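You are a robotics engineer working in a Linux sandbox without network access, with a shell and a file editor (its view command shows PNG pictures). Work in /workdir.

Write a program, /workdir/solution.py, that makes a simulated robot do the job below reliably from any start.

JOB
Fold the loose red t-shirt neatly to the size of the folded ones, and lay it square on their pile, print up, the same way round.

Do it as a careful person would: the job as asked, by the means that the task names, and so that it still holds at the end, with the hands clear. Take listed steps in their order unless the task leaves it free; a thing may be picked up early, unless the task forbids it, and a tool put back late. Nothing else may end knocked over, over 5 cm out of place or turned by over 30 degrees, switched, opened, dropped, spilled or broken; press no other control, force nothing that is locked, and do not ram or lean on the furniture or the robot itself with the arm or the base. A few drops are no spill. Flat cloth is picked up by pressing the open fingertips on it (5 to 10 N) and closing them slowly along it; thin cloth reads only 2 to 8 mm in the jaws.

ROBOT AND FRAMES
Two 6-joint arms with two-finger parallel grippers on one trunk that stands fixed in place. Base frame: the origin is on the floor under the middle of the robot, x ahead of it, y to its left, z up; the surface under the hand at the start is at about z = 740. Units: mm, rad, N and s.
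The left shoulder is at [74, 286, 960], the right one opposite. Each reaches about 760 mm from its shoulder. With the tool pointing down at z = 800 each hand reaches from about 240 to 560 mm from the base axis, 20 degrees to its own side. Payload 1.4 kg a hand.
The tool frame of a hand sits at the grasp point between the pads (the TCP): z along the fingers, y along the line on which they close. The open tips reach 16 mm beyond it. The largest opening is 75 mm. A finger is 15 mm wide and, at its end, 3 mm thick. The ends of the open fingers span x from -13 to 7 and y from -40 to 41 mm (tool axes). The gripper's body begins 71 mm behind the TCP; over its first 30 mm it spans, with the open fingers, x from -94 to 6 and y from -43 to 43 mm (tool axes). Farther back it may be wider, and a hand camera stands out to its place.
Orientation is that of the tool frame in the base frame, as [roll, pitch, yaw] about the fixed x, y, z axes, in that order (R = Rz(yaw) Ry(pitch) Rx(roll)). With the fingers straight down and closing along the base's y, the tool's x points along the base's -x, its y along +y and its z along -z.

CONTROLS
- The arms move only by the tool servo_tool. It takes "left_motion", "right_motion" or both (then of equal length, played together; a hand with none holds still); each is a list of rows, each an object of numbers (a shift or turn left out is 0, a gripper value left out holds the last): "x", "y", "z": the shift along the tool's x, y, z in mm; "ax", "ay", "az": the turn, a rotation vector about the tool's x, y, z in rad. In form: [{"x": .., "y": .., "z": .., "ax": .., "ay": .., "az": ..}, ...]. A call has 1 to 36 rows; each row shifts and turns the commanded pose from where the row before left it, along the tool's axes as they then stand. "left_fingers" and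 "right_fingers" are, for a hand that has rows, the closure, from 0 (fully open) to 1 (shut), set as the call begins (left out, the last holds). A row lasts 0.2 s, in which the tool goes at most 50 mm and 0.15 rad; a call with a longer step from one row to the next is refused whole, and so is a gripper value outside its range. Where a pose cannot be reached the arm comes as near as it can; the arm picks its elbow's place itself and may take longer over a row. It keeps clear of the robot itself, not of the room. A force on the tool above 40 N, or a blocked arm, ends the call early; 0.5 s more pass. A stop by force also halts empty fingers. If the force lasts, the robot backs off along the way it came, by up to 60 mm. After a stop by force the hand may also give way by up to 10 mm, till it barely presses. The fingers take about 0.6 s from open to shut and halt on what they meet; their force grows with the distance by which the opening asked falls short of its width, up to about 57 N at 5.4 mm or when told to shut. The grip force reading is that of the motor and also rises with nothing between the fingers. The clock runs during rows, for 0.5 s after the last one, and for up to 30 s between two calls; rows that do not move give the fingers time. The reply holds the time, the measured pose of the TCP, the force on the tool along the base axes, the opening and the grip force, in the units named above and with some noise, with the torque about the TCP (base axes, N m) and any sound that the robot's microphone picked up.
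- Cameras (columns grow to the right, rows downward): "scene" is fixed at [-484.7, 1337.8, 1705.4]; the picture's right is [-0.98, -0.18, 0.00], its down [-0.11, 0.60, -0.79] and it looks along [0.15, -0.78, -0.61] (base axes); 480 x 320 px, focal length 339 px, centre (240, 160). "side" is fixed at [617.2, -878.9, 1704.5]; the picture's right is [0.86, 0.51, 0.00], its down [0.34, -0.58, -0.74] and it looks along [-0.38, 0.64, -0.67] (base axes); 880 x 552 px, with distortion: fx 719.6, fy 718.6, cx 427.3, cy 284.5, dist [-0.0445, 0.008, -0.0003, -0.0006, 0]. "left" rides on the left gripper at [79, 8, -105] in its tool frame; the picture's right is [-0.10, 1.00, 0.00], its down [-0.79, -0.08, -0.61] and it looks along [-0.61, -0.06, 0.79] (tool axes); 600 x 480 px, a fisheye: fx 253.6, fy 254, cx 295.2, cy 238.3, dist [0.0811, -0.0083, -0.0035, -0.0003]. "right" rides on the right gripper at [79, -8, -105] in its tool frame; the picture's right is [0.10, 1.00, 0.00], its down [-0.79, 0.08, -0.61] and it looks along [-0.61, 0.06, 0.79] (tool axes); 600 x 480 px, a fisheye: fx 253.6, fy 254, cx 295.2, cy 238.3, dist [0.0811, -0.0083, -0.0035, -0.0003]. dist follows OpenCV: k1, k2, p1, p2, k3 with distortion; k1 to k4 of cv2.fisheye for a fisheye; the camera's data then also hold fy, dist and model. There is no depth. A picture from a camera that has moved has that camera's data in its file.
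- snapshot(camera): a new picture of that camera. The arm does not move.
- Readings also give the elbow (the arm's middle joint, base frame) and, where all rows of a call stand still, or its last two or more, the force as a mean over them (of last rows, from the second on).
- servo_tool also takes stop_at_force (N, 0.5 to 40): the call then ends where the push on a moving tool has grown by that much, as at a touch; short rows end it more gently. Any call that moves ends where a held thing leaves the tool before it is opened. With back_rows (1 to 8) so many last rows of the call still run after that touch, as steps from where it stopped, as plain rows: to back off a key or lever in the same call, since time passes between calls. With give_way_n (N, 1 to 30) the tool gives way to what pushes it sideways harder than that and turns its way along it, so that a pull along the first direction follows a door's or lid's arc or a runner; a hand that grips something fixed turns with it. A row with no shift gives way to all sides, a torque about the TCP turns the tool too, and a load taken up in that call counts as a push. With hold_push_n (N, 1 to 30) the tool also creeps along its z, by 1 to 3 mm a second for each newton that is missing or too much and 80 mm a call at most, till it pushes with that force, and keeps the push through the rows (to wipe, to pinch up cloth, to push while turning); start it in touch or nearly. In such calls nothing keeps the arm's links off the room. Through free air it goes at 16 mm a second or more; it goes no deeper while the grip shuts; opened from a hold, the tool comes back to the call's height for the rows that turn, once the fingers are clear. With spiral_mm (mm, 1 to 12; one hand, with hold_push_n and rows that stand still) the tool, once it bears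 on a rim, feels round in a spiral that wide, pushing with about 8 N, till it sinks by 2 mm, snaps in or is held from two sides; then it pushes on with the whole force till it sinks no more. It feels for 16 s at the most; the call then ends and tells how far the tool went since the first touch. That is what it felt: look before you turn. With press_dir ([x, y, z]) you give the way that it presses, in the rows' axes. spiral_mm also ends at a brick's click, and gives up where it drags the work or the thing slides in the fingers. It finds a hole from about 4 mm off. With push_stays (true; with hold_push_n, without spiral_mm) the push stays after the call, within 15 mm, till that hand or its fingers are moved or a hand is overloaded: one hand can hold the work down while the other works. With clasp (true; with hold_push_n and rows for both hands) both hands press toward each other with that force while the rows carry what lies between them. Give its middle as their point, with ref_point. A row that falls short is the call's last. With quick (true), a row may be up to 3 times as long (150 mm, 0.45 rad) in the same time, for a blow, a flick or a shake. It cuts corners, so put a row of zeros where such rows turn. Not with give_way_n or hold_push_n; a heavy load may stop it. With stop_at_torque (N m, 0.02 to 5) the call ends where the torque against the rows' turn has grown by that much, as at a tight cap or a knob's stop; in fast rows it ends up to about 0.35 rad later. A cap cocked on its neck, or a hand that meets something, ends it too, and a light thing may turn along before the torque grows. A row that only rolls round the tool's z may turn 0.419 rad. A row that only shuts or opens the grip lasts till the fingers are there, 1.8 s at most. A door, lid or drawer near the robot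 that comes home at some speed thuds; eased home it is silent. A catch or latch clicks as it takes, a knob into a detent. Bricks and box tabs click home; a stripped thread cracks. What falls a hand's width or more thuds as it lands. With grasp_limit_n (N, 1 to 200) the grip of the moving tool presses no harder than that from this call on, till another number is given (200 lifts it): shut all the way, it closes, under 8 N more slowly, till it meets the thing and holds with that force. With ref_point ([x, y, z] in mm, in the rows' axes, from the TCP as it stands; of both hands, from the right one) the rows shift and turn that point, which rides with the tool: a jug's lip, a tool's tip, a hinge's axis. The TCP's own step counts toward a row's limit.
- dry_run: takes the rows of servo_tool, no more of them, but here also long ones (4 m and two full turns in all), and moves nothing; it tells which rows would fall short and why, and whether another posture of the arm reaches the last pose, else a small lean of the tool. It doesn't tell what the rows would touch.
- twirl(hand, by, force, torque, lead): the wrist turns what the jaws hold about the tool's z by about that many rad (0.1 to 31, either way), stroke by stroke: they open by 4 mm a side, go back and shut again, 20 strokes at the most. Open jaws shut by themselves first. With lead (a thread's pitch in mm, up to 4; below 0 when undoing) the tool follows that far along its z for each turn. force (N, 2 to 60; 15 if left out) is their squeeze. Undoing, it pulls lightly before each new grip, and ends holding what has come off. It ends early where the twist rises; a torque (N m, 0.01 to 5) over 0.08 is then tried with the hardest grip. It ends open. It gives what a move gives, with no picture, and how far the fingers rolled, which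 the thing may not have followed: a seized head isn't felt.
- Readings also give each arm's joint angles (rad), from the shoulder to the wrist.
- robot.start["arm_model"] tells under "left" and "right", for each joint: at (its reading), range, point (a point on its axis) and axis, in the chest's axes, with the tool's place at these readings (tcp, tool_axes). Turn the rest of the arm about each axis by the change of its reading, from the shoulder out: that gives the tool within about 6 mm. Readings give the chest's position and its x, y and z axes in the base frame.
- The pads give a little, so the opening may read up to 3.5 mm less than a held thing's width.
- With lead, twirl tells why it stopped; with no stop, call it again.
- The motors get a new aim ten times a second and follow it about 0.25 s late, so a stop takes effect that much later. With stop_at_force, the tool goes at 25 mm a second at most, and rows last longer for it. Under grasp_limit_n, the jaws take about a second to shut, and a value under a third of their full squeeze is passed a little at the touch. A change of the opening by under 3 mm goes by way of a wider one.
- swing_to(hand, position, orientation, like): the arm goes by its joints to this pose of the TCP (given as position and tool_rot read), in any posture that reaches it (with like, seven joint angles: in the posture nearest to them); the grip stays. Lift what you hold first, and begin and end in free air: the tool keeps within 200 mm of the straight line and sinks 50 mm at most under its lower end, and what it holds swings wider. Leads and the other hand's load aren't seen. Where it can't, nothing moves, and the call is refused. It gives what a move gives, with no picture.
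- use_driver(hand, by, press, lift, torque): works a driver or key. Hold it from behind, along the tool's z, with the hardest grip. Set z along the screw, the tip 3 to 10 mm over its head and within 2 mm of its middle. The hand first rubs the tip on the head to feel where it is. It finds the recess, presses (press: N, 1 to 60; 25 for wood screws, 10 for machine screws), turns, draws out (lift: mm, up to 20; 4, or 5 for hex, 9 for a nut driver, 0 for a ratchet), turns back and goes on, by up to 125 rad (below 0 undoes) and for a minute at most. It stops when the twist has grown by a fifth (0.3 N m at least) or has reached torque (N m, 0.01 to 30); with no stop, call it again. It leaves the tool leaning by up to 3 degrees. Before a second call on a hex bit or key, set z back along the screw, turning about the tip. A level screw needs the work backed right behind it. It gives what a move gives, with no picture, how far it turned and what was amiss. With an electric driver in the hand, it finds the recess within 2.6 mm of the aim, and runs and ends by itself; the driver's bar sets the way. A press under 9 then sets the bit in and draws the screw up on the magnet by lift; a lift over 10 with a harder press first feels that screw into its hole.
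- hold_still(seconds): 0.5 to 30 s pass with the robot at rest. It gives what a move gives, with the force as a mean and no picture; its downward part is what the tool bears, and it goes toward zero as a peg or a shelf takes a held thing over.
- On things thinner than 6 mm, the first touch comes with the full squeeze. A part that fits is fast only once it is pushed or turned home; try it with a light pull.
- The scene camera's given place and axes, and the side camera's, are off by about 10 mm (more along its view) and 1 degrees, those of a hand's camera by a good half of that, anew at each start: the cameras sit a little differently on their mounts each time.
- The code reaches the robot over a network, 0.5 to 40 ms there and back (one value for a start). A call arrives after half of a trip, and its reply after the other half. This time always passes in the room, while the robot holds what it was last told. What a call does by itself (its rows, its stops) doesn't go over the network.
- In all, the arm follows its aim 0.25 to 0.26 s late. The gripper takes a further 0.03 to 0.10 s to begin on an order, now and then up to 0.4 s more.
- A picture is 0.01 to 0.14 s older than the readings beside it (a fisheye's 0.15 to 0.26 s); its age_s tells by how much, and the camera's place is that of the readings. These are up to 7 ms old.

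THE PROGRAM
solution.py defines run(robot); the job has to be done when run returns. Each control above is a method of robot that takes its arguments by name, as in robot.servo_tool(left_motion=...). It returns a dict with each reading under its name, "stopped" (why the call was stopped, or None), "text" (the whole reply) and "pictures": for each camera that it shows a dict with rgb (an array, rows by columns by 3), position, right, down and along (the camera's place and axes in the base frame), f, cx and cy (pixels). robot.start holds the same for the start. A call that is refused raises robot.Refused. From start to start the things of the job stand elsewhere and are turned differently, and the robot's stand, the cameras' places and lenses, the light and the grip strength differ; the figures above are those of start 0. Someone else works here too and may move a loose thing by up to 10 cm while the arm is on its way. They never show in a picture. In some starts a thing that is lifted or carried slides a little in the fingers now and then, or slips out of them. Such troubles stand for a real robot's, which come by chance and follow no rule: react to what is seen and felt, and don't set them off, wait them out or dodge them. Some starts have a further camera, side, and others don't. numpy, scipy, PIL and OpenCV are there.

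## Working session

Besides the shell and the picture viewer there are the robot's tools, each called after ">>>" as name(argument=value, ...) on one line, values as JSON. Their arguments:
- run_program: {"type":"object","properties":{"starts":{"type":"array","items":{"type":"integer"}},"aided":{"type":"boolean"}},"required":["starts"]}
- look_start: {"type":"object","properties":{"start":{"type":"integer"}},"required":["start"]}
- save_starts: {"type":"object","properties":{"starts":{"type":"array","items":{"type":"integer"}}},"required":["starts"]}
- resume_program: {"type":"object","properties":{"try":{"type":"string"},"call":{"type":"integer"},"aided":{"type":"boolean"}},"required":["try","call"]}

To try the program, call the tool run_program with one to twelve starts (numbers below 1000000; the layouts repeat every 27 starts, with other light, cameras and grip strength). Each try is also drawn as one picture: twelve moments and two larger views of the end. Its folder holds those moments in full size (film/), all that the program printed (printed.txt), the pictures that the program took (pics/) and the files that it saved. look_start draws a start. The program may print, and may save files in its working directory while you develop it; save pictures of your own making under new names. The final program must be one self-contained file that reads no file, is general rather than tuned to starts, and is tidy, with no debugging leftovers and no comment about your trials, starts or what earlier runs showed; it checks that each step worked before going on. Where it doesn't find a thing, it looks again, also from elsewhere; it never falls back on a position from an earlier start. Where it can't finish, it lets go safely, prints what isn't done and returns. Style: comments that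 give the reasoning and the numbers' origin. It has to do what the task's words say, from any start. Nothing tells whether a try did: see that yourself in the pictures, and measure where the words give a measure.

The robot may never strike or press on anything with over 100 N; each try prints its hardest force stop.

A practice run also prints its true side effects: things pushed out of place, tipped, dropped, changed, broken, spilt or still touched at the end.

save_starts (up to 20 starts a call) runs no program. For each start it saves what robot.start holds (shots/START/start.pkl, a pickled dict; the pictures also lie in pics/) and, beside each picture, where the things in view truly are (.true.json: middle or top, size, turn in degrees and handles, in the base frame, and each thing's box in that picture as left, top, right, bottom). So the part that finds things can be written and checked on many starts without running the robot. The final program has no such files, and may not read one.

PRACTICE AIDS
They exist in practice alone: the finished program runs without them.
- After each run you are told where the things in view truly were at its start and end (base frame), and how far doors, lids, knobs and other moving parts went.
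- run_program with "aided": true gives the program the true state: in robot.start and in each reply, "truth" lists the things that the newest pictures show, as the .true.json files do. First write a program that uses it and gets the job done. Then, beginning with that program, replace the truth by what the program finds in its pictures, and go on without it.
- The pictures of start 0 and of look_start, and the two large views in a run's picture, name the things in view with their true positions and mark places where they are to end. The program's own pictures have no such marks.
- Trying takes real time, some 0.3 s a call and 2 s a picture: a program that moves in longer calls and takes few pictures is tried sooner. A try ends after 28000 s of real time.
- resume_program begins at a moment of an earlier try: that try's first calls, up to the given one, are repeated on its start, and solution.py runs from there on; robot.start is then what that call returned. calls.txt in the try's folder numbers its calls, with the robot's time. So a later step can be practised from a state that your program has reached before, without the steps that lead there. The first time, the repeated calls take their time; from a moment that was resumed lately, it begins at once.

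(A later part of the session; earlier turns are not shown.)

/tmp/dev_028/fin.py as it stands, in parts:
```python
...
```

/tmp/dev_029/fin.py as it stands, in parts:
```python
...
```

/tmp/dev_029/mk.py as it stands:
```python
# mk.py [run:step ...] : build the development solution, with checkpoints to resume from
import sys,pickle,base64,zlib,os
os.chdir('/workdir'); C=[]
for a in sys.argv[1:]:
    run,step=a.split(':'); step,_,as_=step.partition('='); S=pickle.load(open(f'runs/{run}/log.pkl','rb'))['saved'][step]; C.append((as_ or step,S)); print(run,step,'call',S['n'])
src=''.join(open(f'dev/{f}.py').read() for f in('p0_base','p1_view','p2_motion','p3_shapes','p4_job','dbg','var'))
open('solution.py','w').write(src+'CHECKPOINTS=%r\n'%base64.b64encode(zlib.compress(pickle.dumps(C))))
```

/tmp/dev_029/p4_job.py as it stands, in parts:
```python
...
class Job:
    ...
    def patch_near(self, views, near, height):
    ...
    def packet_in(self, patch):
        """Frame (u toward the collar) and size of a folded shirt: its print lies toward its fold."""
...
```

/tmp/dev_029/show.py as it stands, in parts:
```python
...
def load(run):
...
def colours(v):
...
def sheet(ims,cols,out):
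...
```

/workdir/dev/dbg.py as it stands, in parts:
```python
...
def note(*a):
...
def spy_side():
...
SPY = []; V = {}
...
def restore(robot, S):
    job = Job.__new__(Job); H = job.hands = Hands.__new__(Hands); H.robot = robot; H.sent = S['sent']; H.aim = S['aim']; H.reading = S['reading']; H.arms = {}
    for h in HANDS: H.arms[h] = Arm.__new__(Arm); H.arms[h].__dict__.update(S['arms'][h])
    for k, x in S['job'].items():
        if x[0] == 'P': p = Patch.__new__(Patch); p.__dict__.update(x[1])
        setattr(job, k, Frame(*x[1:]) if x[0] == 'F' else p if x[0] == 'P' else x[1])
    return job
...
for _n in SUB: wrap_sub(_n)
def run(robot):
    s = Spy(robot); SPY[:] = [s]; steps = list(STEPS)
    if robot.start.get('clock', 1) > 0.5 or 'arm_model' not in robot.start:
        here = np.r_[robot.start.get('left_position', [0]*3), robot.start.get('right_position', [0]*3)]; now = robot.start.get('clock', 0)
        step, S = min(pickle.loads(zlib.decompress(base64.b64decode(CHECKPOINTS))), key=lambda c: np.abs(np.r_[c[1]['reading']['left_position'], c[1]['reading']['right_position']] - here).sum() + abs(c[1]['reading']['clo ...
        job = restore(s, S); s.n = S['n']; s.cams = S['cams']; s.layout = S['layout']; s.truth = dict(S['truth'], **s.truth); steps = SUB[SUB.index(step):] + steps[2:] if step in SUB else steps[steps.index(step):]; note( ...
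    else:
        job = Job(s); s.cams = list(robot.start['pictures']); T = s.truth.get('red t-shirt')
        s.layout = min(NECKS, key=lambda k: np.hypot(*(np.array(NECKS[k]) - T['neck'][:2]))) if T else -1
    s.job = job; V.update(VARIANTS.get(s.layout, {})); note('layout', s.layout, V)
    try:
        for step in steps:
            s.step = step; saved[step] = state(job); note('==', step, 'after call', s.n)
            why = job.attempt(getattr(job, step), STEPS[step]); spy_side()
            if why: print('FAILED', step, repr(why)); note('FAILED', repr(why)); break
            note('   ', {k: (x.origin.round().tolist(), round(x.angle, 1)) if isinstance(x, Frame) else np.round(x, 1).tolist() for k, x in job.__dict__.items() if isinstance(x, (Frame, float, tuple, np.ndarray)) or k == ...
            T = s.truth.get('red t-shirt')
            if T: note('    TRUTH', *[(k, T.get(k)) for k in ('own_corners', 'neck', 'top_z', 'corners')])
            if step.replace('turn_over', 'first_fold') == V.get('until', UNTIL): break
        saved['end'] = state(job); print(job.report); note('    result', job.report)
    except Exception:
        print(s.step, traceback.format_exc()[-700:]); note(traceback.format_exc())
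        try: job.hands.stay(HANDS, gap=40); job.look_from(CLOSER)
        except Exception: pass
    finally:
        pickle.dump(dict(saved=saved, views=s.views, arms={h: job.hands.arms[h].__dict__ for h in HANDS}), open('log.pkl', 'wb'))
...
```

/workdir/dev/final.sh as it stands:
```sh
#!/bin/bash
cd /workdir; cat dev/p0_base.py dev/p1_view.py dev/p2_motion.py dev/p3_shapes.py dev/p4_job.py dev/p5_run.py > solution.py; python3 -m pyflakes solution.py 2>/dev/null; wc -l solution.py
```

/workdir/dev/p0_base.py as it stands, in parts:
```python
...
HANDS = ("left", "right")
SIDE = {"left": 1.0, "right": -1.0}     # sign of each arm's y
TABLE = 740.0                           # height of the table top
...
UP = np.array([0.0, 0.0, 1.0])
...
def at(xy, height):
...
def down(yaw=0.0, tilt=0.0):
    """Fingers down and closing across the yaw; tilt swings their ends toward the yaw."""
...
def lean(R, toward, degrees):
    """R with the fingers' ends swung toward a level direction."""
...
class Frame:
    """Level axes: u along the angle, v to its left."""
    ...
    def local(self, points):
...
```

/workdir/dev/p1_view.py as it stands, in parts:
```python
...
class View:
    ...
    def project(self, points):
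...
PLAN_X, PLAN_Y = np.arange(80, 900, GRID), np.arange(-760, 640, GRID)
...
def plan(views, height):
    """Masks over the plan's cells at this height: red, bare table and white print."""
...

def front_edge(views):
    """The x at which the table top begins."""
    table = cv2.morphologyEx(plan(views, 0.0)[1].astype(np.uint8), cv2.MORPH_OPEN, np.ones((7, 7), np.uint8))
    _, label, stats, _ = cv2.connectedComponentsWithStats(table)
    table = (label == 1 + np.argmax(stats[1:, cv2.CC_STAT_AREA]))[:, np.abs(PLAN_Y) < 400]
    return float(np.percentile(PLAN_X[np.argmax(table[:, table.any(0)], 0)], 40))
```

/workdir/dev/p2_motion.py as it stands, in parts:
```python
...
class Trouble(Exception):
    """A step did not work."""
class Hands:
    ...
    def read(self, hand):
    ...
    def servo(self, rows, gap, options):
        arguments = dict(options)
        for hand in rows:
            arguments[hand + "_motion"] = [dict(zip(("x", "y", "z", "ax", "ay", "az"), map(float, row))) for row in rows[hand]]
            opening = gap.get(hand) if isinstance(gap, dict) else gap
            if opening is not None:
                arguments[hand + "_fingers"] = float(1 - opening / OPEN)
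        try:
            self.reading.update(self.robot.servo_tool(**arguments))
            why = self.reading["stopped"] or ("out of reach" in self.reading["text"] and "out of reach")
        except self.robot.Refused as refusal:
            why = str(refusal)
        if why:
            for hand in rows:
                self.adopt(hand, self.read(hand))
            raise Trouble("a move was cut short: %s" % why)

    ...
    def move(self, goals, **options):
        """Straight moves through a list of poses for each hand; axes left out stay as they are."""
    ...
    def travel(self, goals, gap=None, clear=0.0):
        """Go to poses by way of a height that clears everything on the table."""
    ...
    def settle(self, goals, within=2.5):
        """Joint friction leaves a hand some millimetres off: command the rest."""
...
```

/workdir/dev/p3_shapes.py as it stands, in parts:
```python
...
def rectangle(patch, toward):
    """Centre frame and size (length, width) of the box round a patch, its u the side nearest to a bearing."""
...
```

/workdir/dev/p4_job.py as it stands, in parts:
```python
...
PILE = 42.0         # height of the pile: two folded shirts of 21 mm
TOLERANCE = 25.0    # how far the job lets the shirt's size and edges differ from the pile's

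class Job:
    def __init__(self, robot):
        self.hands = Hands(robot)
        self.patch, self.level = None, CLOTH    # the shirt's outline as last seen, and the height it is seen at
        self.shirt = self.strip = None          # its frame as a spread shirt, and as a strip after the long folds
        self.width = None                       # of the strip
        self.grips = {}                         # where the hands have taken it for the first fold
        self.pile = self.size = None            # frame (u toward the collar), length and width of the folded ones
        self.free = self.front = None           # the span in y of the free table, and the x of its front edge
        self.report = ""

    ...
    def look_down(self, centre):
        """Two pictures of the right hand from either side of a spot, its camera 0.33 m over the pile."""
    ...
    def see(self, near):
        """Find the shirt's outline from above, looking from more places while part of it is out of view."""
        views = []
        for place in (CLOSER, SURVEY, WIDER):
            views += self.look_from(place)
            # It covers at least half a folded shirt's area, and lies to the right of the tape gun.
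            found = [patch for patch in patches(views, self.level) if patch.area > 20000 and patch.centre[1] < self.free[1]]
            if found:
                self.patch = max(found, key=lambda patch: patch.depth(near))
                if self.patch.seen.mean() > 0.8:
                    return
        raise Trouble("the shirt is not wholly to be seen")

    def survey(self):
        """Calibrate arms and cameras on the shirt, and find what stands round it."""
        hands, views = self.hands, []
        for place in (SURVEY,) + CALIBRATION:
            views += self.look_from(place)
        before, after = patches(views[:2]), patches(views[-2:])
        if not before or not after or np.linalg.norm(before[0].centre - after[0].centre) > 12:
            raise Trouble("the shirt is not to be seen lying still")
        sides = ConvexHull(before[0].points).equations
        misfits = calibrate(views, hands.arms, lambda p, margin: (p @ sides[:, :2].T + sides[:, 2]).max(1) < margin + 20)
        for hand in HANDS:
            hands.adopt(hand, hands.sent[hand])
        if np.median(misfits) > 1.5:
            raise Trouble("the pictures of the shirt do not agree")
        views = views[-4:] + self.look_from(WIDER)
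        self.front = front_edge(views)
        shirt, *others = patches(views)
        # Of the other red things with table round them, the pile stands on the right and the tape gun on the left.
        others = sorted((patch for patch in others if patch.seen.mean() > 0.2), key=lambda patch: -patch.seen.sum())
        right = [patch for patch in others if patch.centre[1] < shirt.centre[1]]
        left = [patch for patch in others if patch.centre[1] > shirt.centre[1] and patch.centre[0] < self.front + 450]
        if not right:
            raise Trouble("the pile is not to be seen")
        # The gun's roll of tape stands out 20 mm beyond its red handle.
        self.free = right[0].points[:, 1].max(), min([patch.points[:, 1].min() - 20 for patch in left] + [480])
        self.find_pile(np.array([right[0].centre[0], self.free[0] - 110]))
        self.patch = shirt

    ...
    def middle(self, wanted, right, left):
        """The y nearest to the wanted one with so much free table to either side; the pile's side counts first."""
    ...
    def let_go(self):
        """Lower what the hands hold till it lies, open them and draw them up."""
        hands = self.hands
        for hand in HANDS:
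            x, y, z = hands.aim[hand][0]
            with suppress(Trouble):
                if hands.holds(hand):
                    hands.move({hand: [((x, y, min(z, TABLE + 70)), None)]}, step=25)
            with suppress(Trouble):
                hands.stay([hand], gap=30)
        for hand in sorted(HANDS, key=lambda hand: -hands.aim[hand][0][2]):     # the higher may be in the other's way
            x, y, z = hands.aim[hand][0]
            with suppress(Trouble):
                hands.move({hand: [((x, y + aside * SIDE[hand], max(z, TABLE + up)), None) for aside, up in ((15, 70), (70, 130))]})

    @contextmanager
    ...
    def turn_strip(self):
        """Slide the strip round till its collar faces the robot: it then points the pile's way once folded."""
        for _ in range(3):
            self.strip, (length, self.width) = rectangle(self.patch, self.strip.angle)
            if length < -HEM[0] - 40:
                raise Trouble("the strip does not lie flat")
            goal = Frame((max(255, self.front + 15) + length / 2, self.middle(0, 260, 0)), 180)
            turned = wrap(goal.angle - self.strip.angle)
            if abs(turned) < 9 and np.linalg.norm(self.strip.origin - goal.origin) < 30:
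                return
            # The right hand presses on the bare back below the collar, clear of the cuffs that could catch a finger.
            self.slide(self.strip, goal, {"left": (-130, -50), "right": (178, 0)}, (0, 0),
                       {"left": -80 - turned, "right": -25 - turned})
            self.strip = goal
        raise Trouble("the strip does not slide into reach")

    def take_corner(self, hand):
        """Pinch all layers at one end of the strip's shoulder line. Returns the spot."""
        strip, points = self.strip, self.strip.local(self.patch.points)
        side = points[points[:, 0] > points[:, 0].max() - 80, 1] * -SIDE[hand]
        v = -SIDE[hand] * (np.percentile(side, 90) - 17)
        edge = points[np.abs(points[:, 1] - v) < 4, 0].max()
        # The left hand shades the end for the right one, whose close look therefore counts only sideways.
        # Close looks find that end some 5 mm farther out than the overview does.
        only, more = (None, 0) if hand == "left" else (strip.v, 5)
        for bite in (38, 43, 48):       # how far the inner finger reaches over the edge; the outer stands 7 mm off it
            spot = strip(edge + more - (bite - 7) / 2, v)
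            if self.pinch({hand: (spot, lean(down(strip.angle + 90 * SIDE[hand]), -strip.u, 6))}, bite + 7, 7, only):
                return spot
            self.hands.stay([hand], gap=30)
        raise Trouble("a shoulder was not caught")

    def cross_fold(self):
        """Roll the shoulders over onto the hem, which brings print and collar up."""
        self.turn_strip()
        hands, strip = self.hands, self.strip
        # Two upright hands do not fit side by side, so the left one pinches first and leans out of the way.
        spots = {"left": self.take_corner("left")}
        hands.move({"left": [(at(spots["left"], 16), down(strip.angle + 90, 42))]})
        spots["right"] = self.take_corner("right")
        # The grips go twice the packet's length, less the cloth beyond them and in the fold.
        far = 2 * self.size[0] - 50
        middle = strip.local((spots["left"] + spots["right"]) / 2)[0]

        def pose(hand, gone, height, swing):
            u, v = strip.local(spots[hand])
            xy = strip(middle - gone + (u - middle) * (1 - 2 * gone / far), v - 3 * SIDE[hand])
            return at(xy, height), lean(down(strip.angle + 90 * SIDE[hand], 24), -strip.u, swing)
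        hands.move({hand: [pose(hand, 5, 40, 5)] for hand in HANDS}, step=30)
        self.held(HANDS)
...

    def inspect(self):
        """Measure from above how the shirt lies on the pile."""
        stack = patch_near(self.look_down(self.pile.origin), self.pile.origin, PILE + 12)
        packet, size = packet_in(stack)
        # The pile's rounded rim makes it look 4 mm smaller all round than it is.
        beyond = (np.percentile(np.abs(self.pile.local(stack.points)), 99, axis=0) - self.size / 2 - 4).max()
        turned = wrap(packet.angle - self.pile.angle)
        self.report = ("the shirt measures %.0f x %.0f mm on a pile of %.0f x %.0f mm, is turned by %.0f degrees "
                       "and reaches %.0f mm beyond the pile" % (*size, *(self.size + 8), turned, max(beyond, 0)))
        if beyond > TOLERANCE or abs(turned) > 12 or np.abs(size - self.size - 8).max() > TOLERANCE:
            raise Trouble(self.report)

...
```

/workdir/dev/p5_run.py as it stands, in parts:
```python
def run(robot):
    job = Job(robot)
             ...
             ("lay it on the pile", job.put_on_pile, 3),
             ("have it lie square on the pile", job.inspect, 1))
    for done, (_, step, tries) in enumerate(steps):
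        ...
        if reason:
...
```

View /workdir/view/a.png

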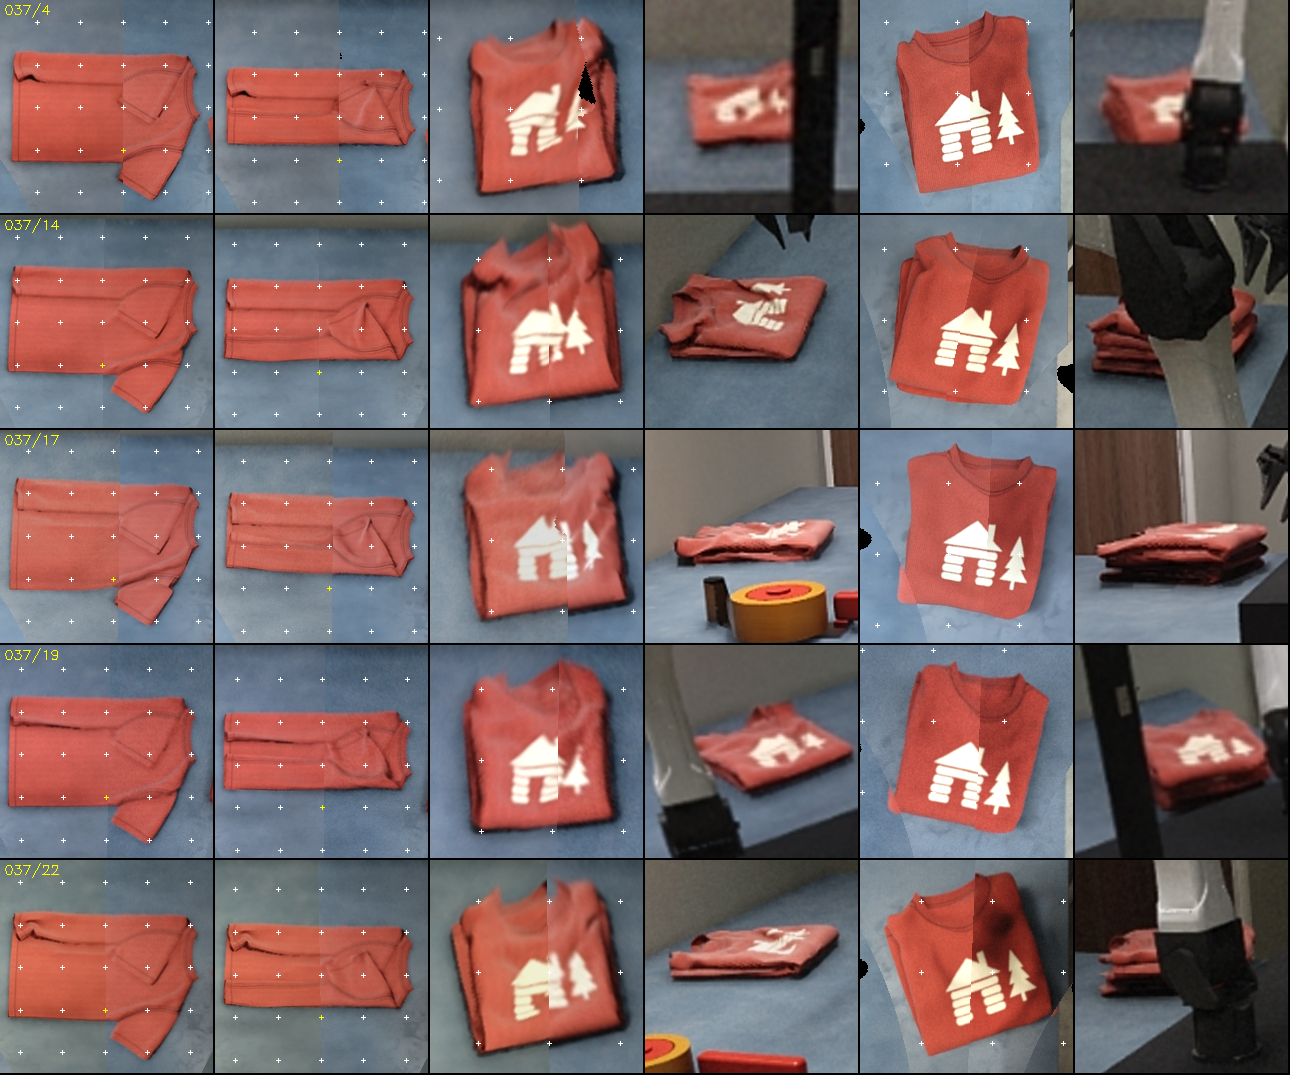

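```bash
cd /workdir; python3 - <<'E'
def sub(f,a,b,n=1):
    s=open(f).read(); assert s.count(a)==n,(f,a,s.count(a)); open(f,'w').write(s.replace(a,b))
J='dev/p4_job.py'; V='dev/p1_view.py'; M='dev/p2_motion.py'
s=open(V).read(); s=s[:s.index('def front_edge')]+'''def table_span(views):
    """The x at which the table top begins and ends."""
    red, table, _ = plan(views, 0.0)
    top = cv2.morphologyEx((red | table).astype(np.uint8), cv2.MORPH_OPEN, np.ones((7, 7), np.uint8))
    _, label, stats, _ = cv2.connectedComponentsWithStats(top)
    top = (label == 1 + np.argmax(stats[1:, cv2.CC_STAT_AREA]))[:, np.abs(PLAN_Y) < 400]
    top = top[:, top.any(0)]
    return float(np.median(PLAN_X[np.argmax(top, 0)])), float(np.median(PLAN_X[::-1][np.argmax(top[::-1], 0)]))
'''; open(V,'w').write(s)
sub(J,'''        self.free = self.front = None           # the span in y of the free table, and the x of its front edge
''','''        self.free = None                        # the span in y of the free table
        self.front = self.back = None           # the x of its edges
''')
sub(J,'''        self.front = front_edge(views)
''','''        self.front, self.back = table_span(views)
        if self.front > 300 or self.back < self.front + 500:    # the folds need this much depth within reach
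            raise Trouble("the table is not wholly to be seen")
''')
sub(J,'''                if self.patch.seen.mean() > 0.8:
''','''                # Near the wall, the cloth itself hides the table behind it.
                if (self.patch.seen | (self.patch.points[:, 0] > self.back - 30)).mean() > 0.8:
''')
sub(J,'max(255, self.front + 15) + length / 2','max(238, self.front + 15) + length / 2')
sub(J,'''        only, more = (None, 0) if hand == "left" else (strip.v, 5)
''','''        only, more, tilt = (None, 0, 0) if hand == "left" else (strip.v, 5, 12)
''')
sub(J,'lean(down(strip.angle + 90 * SIDE[hand]), -strip.u, 6))}, bite','lean(down(strip.angle + 90 * SIDE[hand], tilt), -strip.u, 6))}, bite')
sub(J,'# Two upright hands do not fit side by side, so the left one pinches first and leans out of the way.','# Two upright hands do not fit side by side: the left one pinches first and leans far out of the way.')
sub(J,'far = 2 * self.size[0] - 50','far = 2 * self.size[0] - 62')
sub(J,'''            xy = strip(middle - gone + (u - middle) * (1 - 2 * gone / far), v - 3 * SIDE[hand])
''','''            # The right hand takes more layers, which turns the lower half a little to the left: the upper half follows.
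            share = gone / far
            xy = strip(middle - gone + (u - middle) * (1 - 2 * share) - 4 * share * SIDE[hand], v - 2 * SIDE[hand] - 5 * share)
''')
sub(M,'''            why = self.reading["stopped"] or ("out of reach" in self.reading["text"] and "out of reach")
''','''            moving = any(np.any(rows[hand]) for hand in rows)
            why = self.reading["stopped"] or (moving and "out of reach" in self.reading["text"] and "out of reach")
''')
sub(J,'''        for hand in sorted(HANDS, key=lambda hand: -hands.aim[hand][0][2]):     # the higher may be in the other's way
            x, y, z = hands.aim[hand][0]
            with suppress(Trouble):
                hands.move({hand: [((x, y + aside * SIDE[hand], max(z, TABLE + up)), None) for aside, up in ((15, 70), (70, 130))]})
''','''        places = {hand: hands.aim[hand][0] for hand in HANDS}
        for hand in sorted(HANDS, key=lambda hand: -places[hand][2]) * 2:       # twice, as one may be in the other's way
            if hand in places:
                x, y, z = places[hand]
                with suppress(Trouble):
                    hands.move({hand: [((x, y + aside * SIDE[hand], max(z, TABLE + up)), None) for aside, up in ((15, 70), (70, 130))]})
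                    del places[hand]
''')
sub(J,'''    def inspect(self):
        """Measure from above how the shirt lies on the pile."""
        stack = patch_near(self.look_down(self.pile.origin), self.pile.origin, PILE + 12)
        packet, size = packet_in(stack)
        # The pile's rounded rim makes it look 4 mm smaller all round than it is.
        beyond = (np.percentile(np.abs(self.pile.local(stack.points)), 99, axis=0) - self.size / 2 - 4).max()
''','''    def pat(self, u, side, overhang):
        """Push an overhanging side (1 is the left, -1 the right) in with both fingers, up to the pile's rim."""
        hands, pile = self.hands, self.pile
        # The fingers' backs taper by 14 degrees; their other side is flat. Either lies 9 mm from their middle.
        R, rim = down(pile.angle - 90, 14 * (side > 0)), self.size[1] / 2 + RIM + 9
        outside, inside = (at(pile(u, side * v), PILE - 22) for v in (rim + overhang + 18, rim))
        hands.travel({"right": (outside + UP * 8, R)}, gap=55, clear=PILE)
        hands.settle({"right": outside}, within=4)
        hands.move({"right": [(hands.aim["right"][0] + inside - outside, None)]}, step=8)
        hands.settle({"right": inside}, within=3)
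        hands.move({"right": [(hands.aim["right"][0] + np.r_[30 * side * pile.v, 5], None)]}, step=15)

    def square_up(self):
        """Measure from above how the shirt lies on the pile, and pat it in where it overhangs."""
        for pats in range(4):
            stack = patch_near(self.look_down(self.pile.origin), self.pile.origin, PILE + 12)
            u, v = self.pile.local(stack.points).T
            over = np.abs(v) - self.size[1] / 2 - RIM
            worst = np.argsort(over)[-4]
            if pats == 3 or not 10 < over[worst] < 70:
                break
            there = (over > over[worst] - 8) & (v * v[worst] > 0)
            self.pat(np.clip(u[there].mean(), 55 - self.size[0] / 2, self.size[0] / 2 - 60), np.sign(v[worst]), over[worst])
        packet, size = packet_in(stack)
        beyond = max(over[worst], np.sort(np.abs(u))[-4] - self.size[0] / 2 - RIM)
''')
sub(J,'*(self.size + 8)','*(self.size + 2 * RIM)')
sub(J,'np.abs(size - self.size - 8)','np.abs(size - self.size - 2 * RIM)')
sub(J,'TOLERANCE = 25.0 ','RIM = 4.0           # the rounded rim makes the pile look so much smaller all round than it is\nTOLERANCE = 25.0 ')
sub('dev/p5_run.py','job.inspect, 1','job.square_up, 2')
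sub('dev/dbg.py','def run(robot):','Job.inspect = Job.square_up\ndef run(robot):')
sub('dev/dbg.py',"    for k, x in S['job'].items():\n","    job.back = 800.\n    for k, x in S['job'].items():\n")
open('dev/dbg.py','a').write('''_pat = Job.pat
def pat(self, *a):
    T = SPY[0].truth; S, P = T.get('red t-shirt'), T.get('folded red t-shirt')
    if S and P: f = Frame(P['centre'][:2], P['yaw'] + 90); note('    PAT', np.round(a), 'corners', f.local(np.array(S['corners'])).round().tolist(), 'pile', P['centre'], P['yaw'])
    _pat(self, *a); spy_side()
Job.pat = pat
''')
E
cat > /tmp/t6.py <<'E'
import sys,glob; sys.path.insert(0,'/workdir/dev')
from show import *
for f in sorted(glob.glob('/workdir/runs/03[137]*/log.pkl')):
    run=f.split('/')[-2]; L,looks=load(run); ls=[l for l in looks if l[1]=='survey']; views=[colours(v) for l in ls[8:11] for v in l[3]]
    print(run[:3]+'/'+run[9:],table_span(views),end='  ')
E
python3 /tmp/t6.py
cat > dev/var.py <<'E'
PEEK = False; UNTIL = 'inspect'
VARIANTS = {}
_tr = trailing
def trailing(start, goal): return _tr(start, Frame(goal.origin + 6 * goal.u + 4 * goal.v, goal.angle + 7))
E
python3 dev/mk.py 033_start38:put_on_pile
```

```text
031/29 (200.0, 794.0)  031/35 (200.0, 798.0)  031/38 (250.0, 844.0)  031/40 (156.0, 756.0)  031/45 (200.0, 800.0)  031/46 (198.0, 796.0)  033/28 (200.0, 800.0)  033/30 (200.0, 804.0)  033/32 (198.0, 804.0)  033/34 (154.0, 746.0)  033/38 (250.0, 844.0)  033/39 (156.0, 742.0)  033/40 (156.0, 758.0)  033/44 (156.0, 752.0)  033/51 (248.0, 854.0)  037/12 (154.0, 746.0)  037/13 (156.0, 754.0)  037/14 (158.0, 752.0)  037/17 (158.0, 750.0)  037/19 (200.0, 802.0)  037/22 (200.0, 796.0)  037/26 (156.0, 750.0)  037/4 (198.0, 798.0)  037/6 (200.0, 798.0)  033_start38 put_on_pile call 142
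```

>>> resume_program(try="033_start38", call=142, aided=true)

```text
start 38: the program ran to its end; ended at 217 s after 24 calls; force stops 0; side effects: none; picture: runs/041_start38/film.png
truly, at the start (base frame, mm): red t-shirt middle [535.0, 58.0, 744.0], its own corners (two of the hem, then the upper outer ends) [[394.0, 291.0, 756.0], [483.0, -28.0, 749.0], [568.0, -207.0, 743.0], [611.0, 82.0, 749.0]], the middle of its top edge [723.0, 11.0, 742.0], 82% lying open; red tape gun middle [455.0, 486.0, 769.0], turned 0.0 degrees
truly, at the end (base frame, mm): red t-shirt middle [575.0, -348.0, 793.0], its own corners (two of the hem, then the upper outer ends) [[683.0, -338.0, 793.0], [669.0, -394.0, 797.0], [618.0, -303.0, 800.0], [598.0, -392.0, 791.0]], the middle of its top edge [676.0, -370.0, 799.0], 27% lying open; folded red t-shirt middle [584.0, -349.0, 771.0], turned -104.0 degrees; folded red t-shirt middle [593.0, -349.0, 750.0], turned -107.0 degrees; red tape gun middle [455.0, 486.0, 769.0], turned 0.0 degrees
the shirt measures 219 x 199 mm on a pile of 223 x 190 mm, is turned by 2 degrees and reaches 9 mm beyond the pile
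```

```bash
cd /workdir; sed -n '/== inspect/,$p' runs/041_start38/trace.txt | cut -c1-200; python3 dev/fin.py 041_start38; cat > dev/pats.py <<'E'
# pats.py runs... : the stack from above at each look of the last step, in the pile's true frame
import sys; sys.path.insert(0,'/workdir/dev')
from show import *
ims=[]; k=1.25; n=250
for run in sys.argv[1:]:
    L,looks=load(run); ls=[l for l in looks if l[1]=='inspect']; row=[]
    for l in ls[::2][:4]:
        P=l[4]['folded red t-shirt']; f=Frame(P['centre'][:2],P['yaw']+90); g=(n/2-np.arange(n))*k; U,V=np.meshgrid(g,g,indexing='ij'); px=lambda p:tuple(int(round(n/2-c/k)) for c in p[::-1])
        pts=np.dstack([f(U,V),np.full((n,n),792)]); v,w=l[3][0],ls[ls.index(l)+1][3][0]
        a,b=[cv2.remap(x.rgb,x.project(pts).astype(np.float32),None,cv2.INTER_CUBIC)[...,::-1] for x in(v,w)]
        im=np.ascontiguousarray(np.where((V>0)[...,None],a,b)); cv2.rectangle(im,px((114.5,94.5)),px((-114.5,-94.5)),(0,255,255),1); cv2.putText(im,run[:3]+'/'+run[9:],(4,12),0,0.4,(255,255,255),1); ims.append(im)
sheet(ims,5,'/workdir/view/a.png')
E
python3 dev/pats.py 041_start38
```

```text
== inspect after call 161
162 t=211.6 r= 206 square_up.look_down.travel | r n16 [ 580 -339  249] off[-11  -8  -6] F[0 0 1] g74.8 
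164 t=216.3 r= 213 square_up.look_down.travel | r n18 [ 581 -373  254] off[-6 -7 -1] F[0 0 0] g74.8 
    packet_in@square_up  [ 581. -352.] -13.1 [219.  199.2]
    side picture, call 166
    {'back': 800.0, 'level': 20.0, 'shirt': ([585.0, -182.0], -91.8), 'strip': ([493.0, 33.0], 183.5), 'width': 190.8, 'pile': ([580.0, -348.0], -14.8), 'size': [215.0, 181.8], 'free': [-235.0, 423.0]
    TRUTH ('own_corners', [[683.0, -338.0, 793.0], [669.0, -394.0, 797.0], [618.0, -303.0, 800.0], [598.0, -392.0, 791.0]]) ('neck', [676.0, -370.0, 799.0]) ('top_z', 816.0) ('corners', [[465.0, -410.
    result the shirt measures 219 x 199 mm on a pile of 223 x 190 mm, is turned by 2 degrees and reaches 9 mm beyond the pile
041_start38 corners [[-101.0, -88.0], [89.0, -99.0], [93.0, 93.0], [-102.0, 84.0]] neck [94.  2.] own [[93.0, 35.0], [93.0, -23.0], [22.0, 53.0], [24.0, -38.0]] top 816.0 middle [-9. -1.]
```

View /workdir/view/a.png

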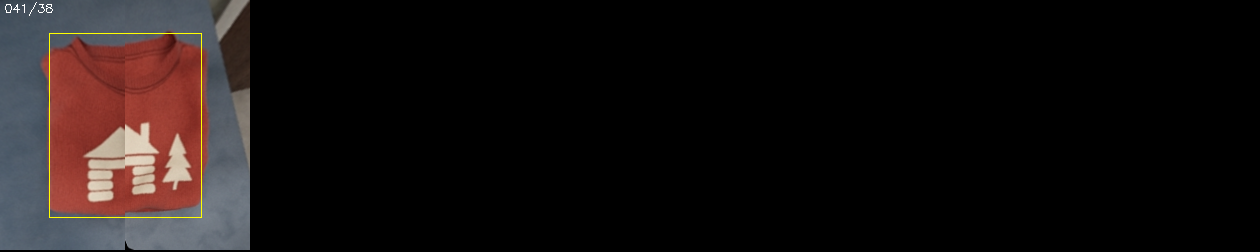

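```bash
cd /workdir && ls dev && cat dev/var.py && wc -l dev/p*.py && ls runs | tail -20
```

```text
ab.py
aid.py
ba.py
c1.py
cf.sh
crop.py
cross.py
dbg.py
e1.py
e2.py
e3.py
e4.py
e5.py
e6.py
e7.py
fake.py
fake2.py
fin.py
final.sh
fit.py
fit1.py
flap.py
geo.py
head.py
lay.py
ld.py
lib0.py
m1.py
mk.py
old
osheet.py
p0_base.py
p1_view.py
p2_motion.py
p3_shapes.py
p4_job.py
p5_run.py
pats.py
pile.py
pnp.pkl
pnp.py
row.sh
sheet.py
show.py
sides.py
sidesq.py
sum.sh
tags.py
tanch.py
tbrown.py
tcal.py
tcol.py
tcorner.py
tfit.py
tfront.py
them.py
tlen.py
tlow.py
top.py
tpat.py
tpath.py
tplate.py
tr.py
treach.py
tsurvey.py
tsurvey2.py
ttrail.py
ttrans.py
var.py
PEEK = False; UNTIL = 'inspect'
VARIANTS = {}
_tr = trailing
def trailing(start, goal): return _tr(start, Frame(goal.origin + 6 * goal.u + 4 * goal.v, goal.angle + 7))
  172 dev/p0_base.py
  288 dev/p1_view.py
  181 dev/p2_motion.py
  139 dev/p3_shapes.py
  480 dev/p4_job.py
   16 dev/p5_run.py
   12 dev/pats.py
    6 dev/pile.py
   70 dev/pnp.py
 1364 total
033_start39
033_start40
033_start44
033_start51
034_start38
035_start38
036_start38
037_start12
037_start13
037_start14
037_start17
037_start19
037_start22
037_start26
037_start4
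037_start6
038_start13
039_start4
040_start4
041_start38
```

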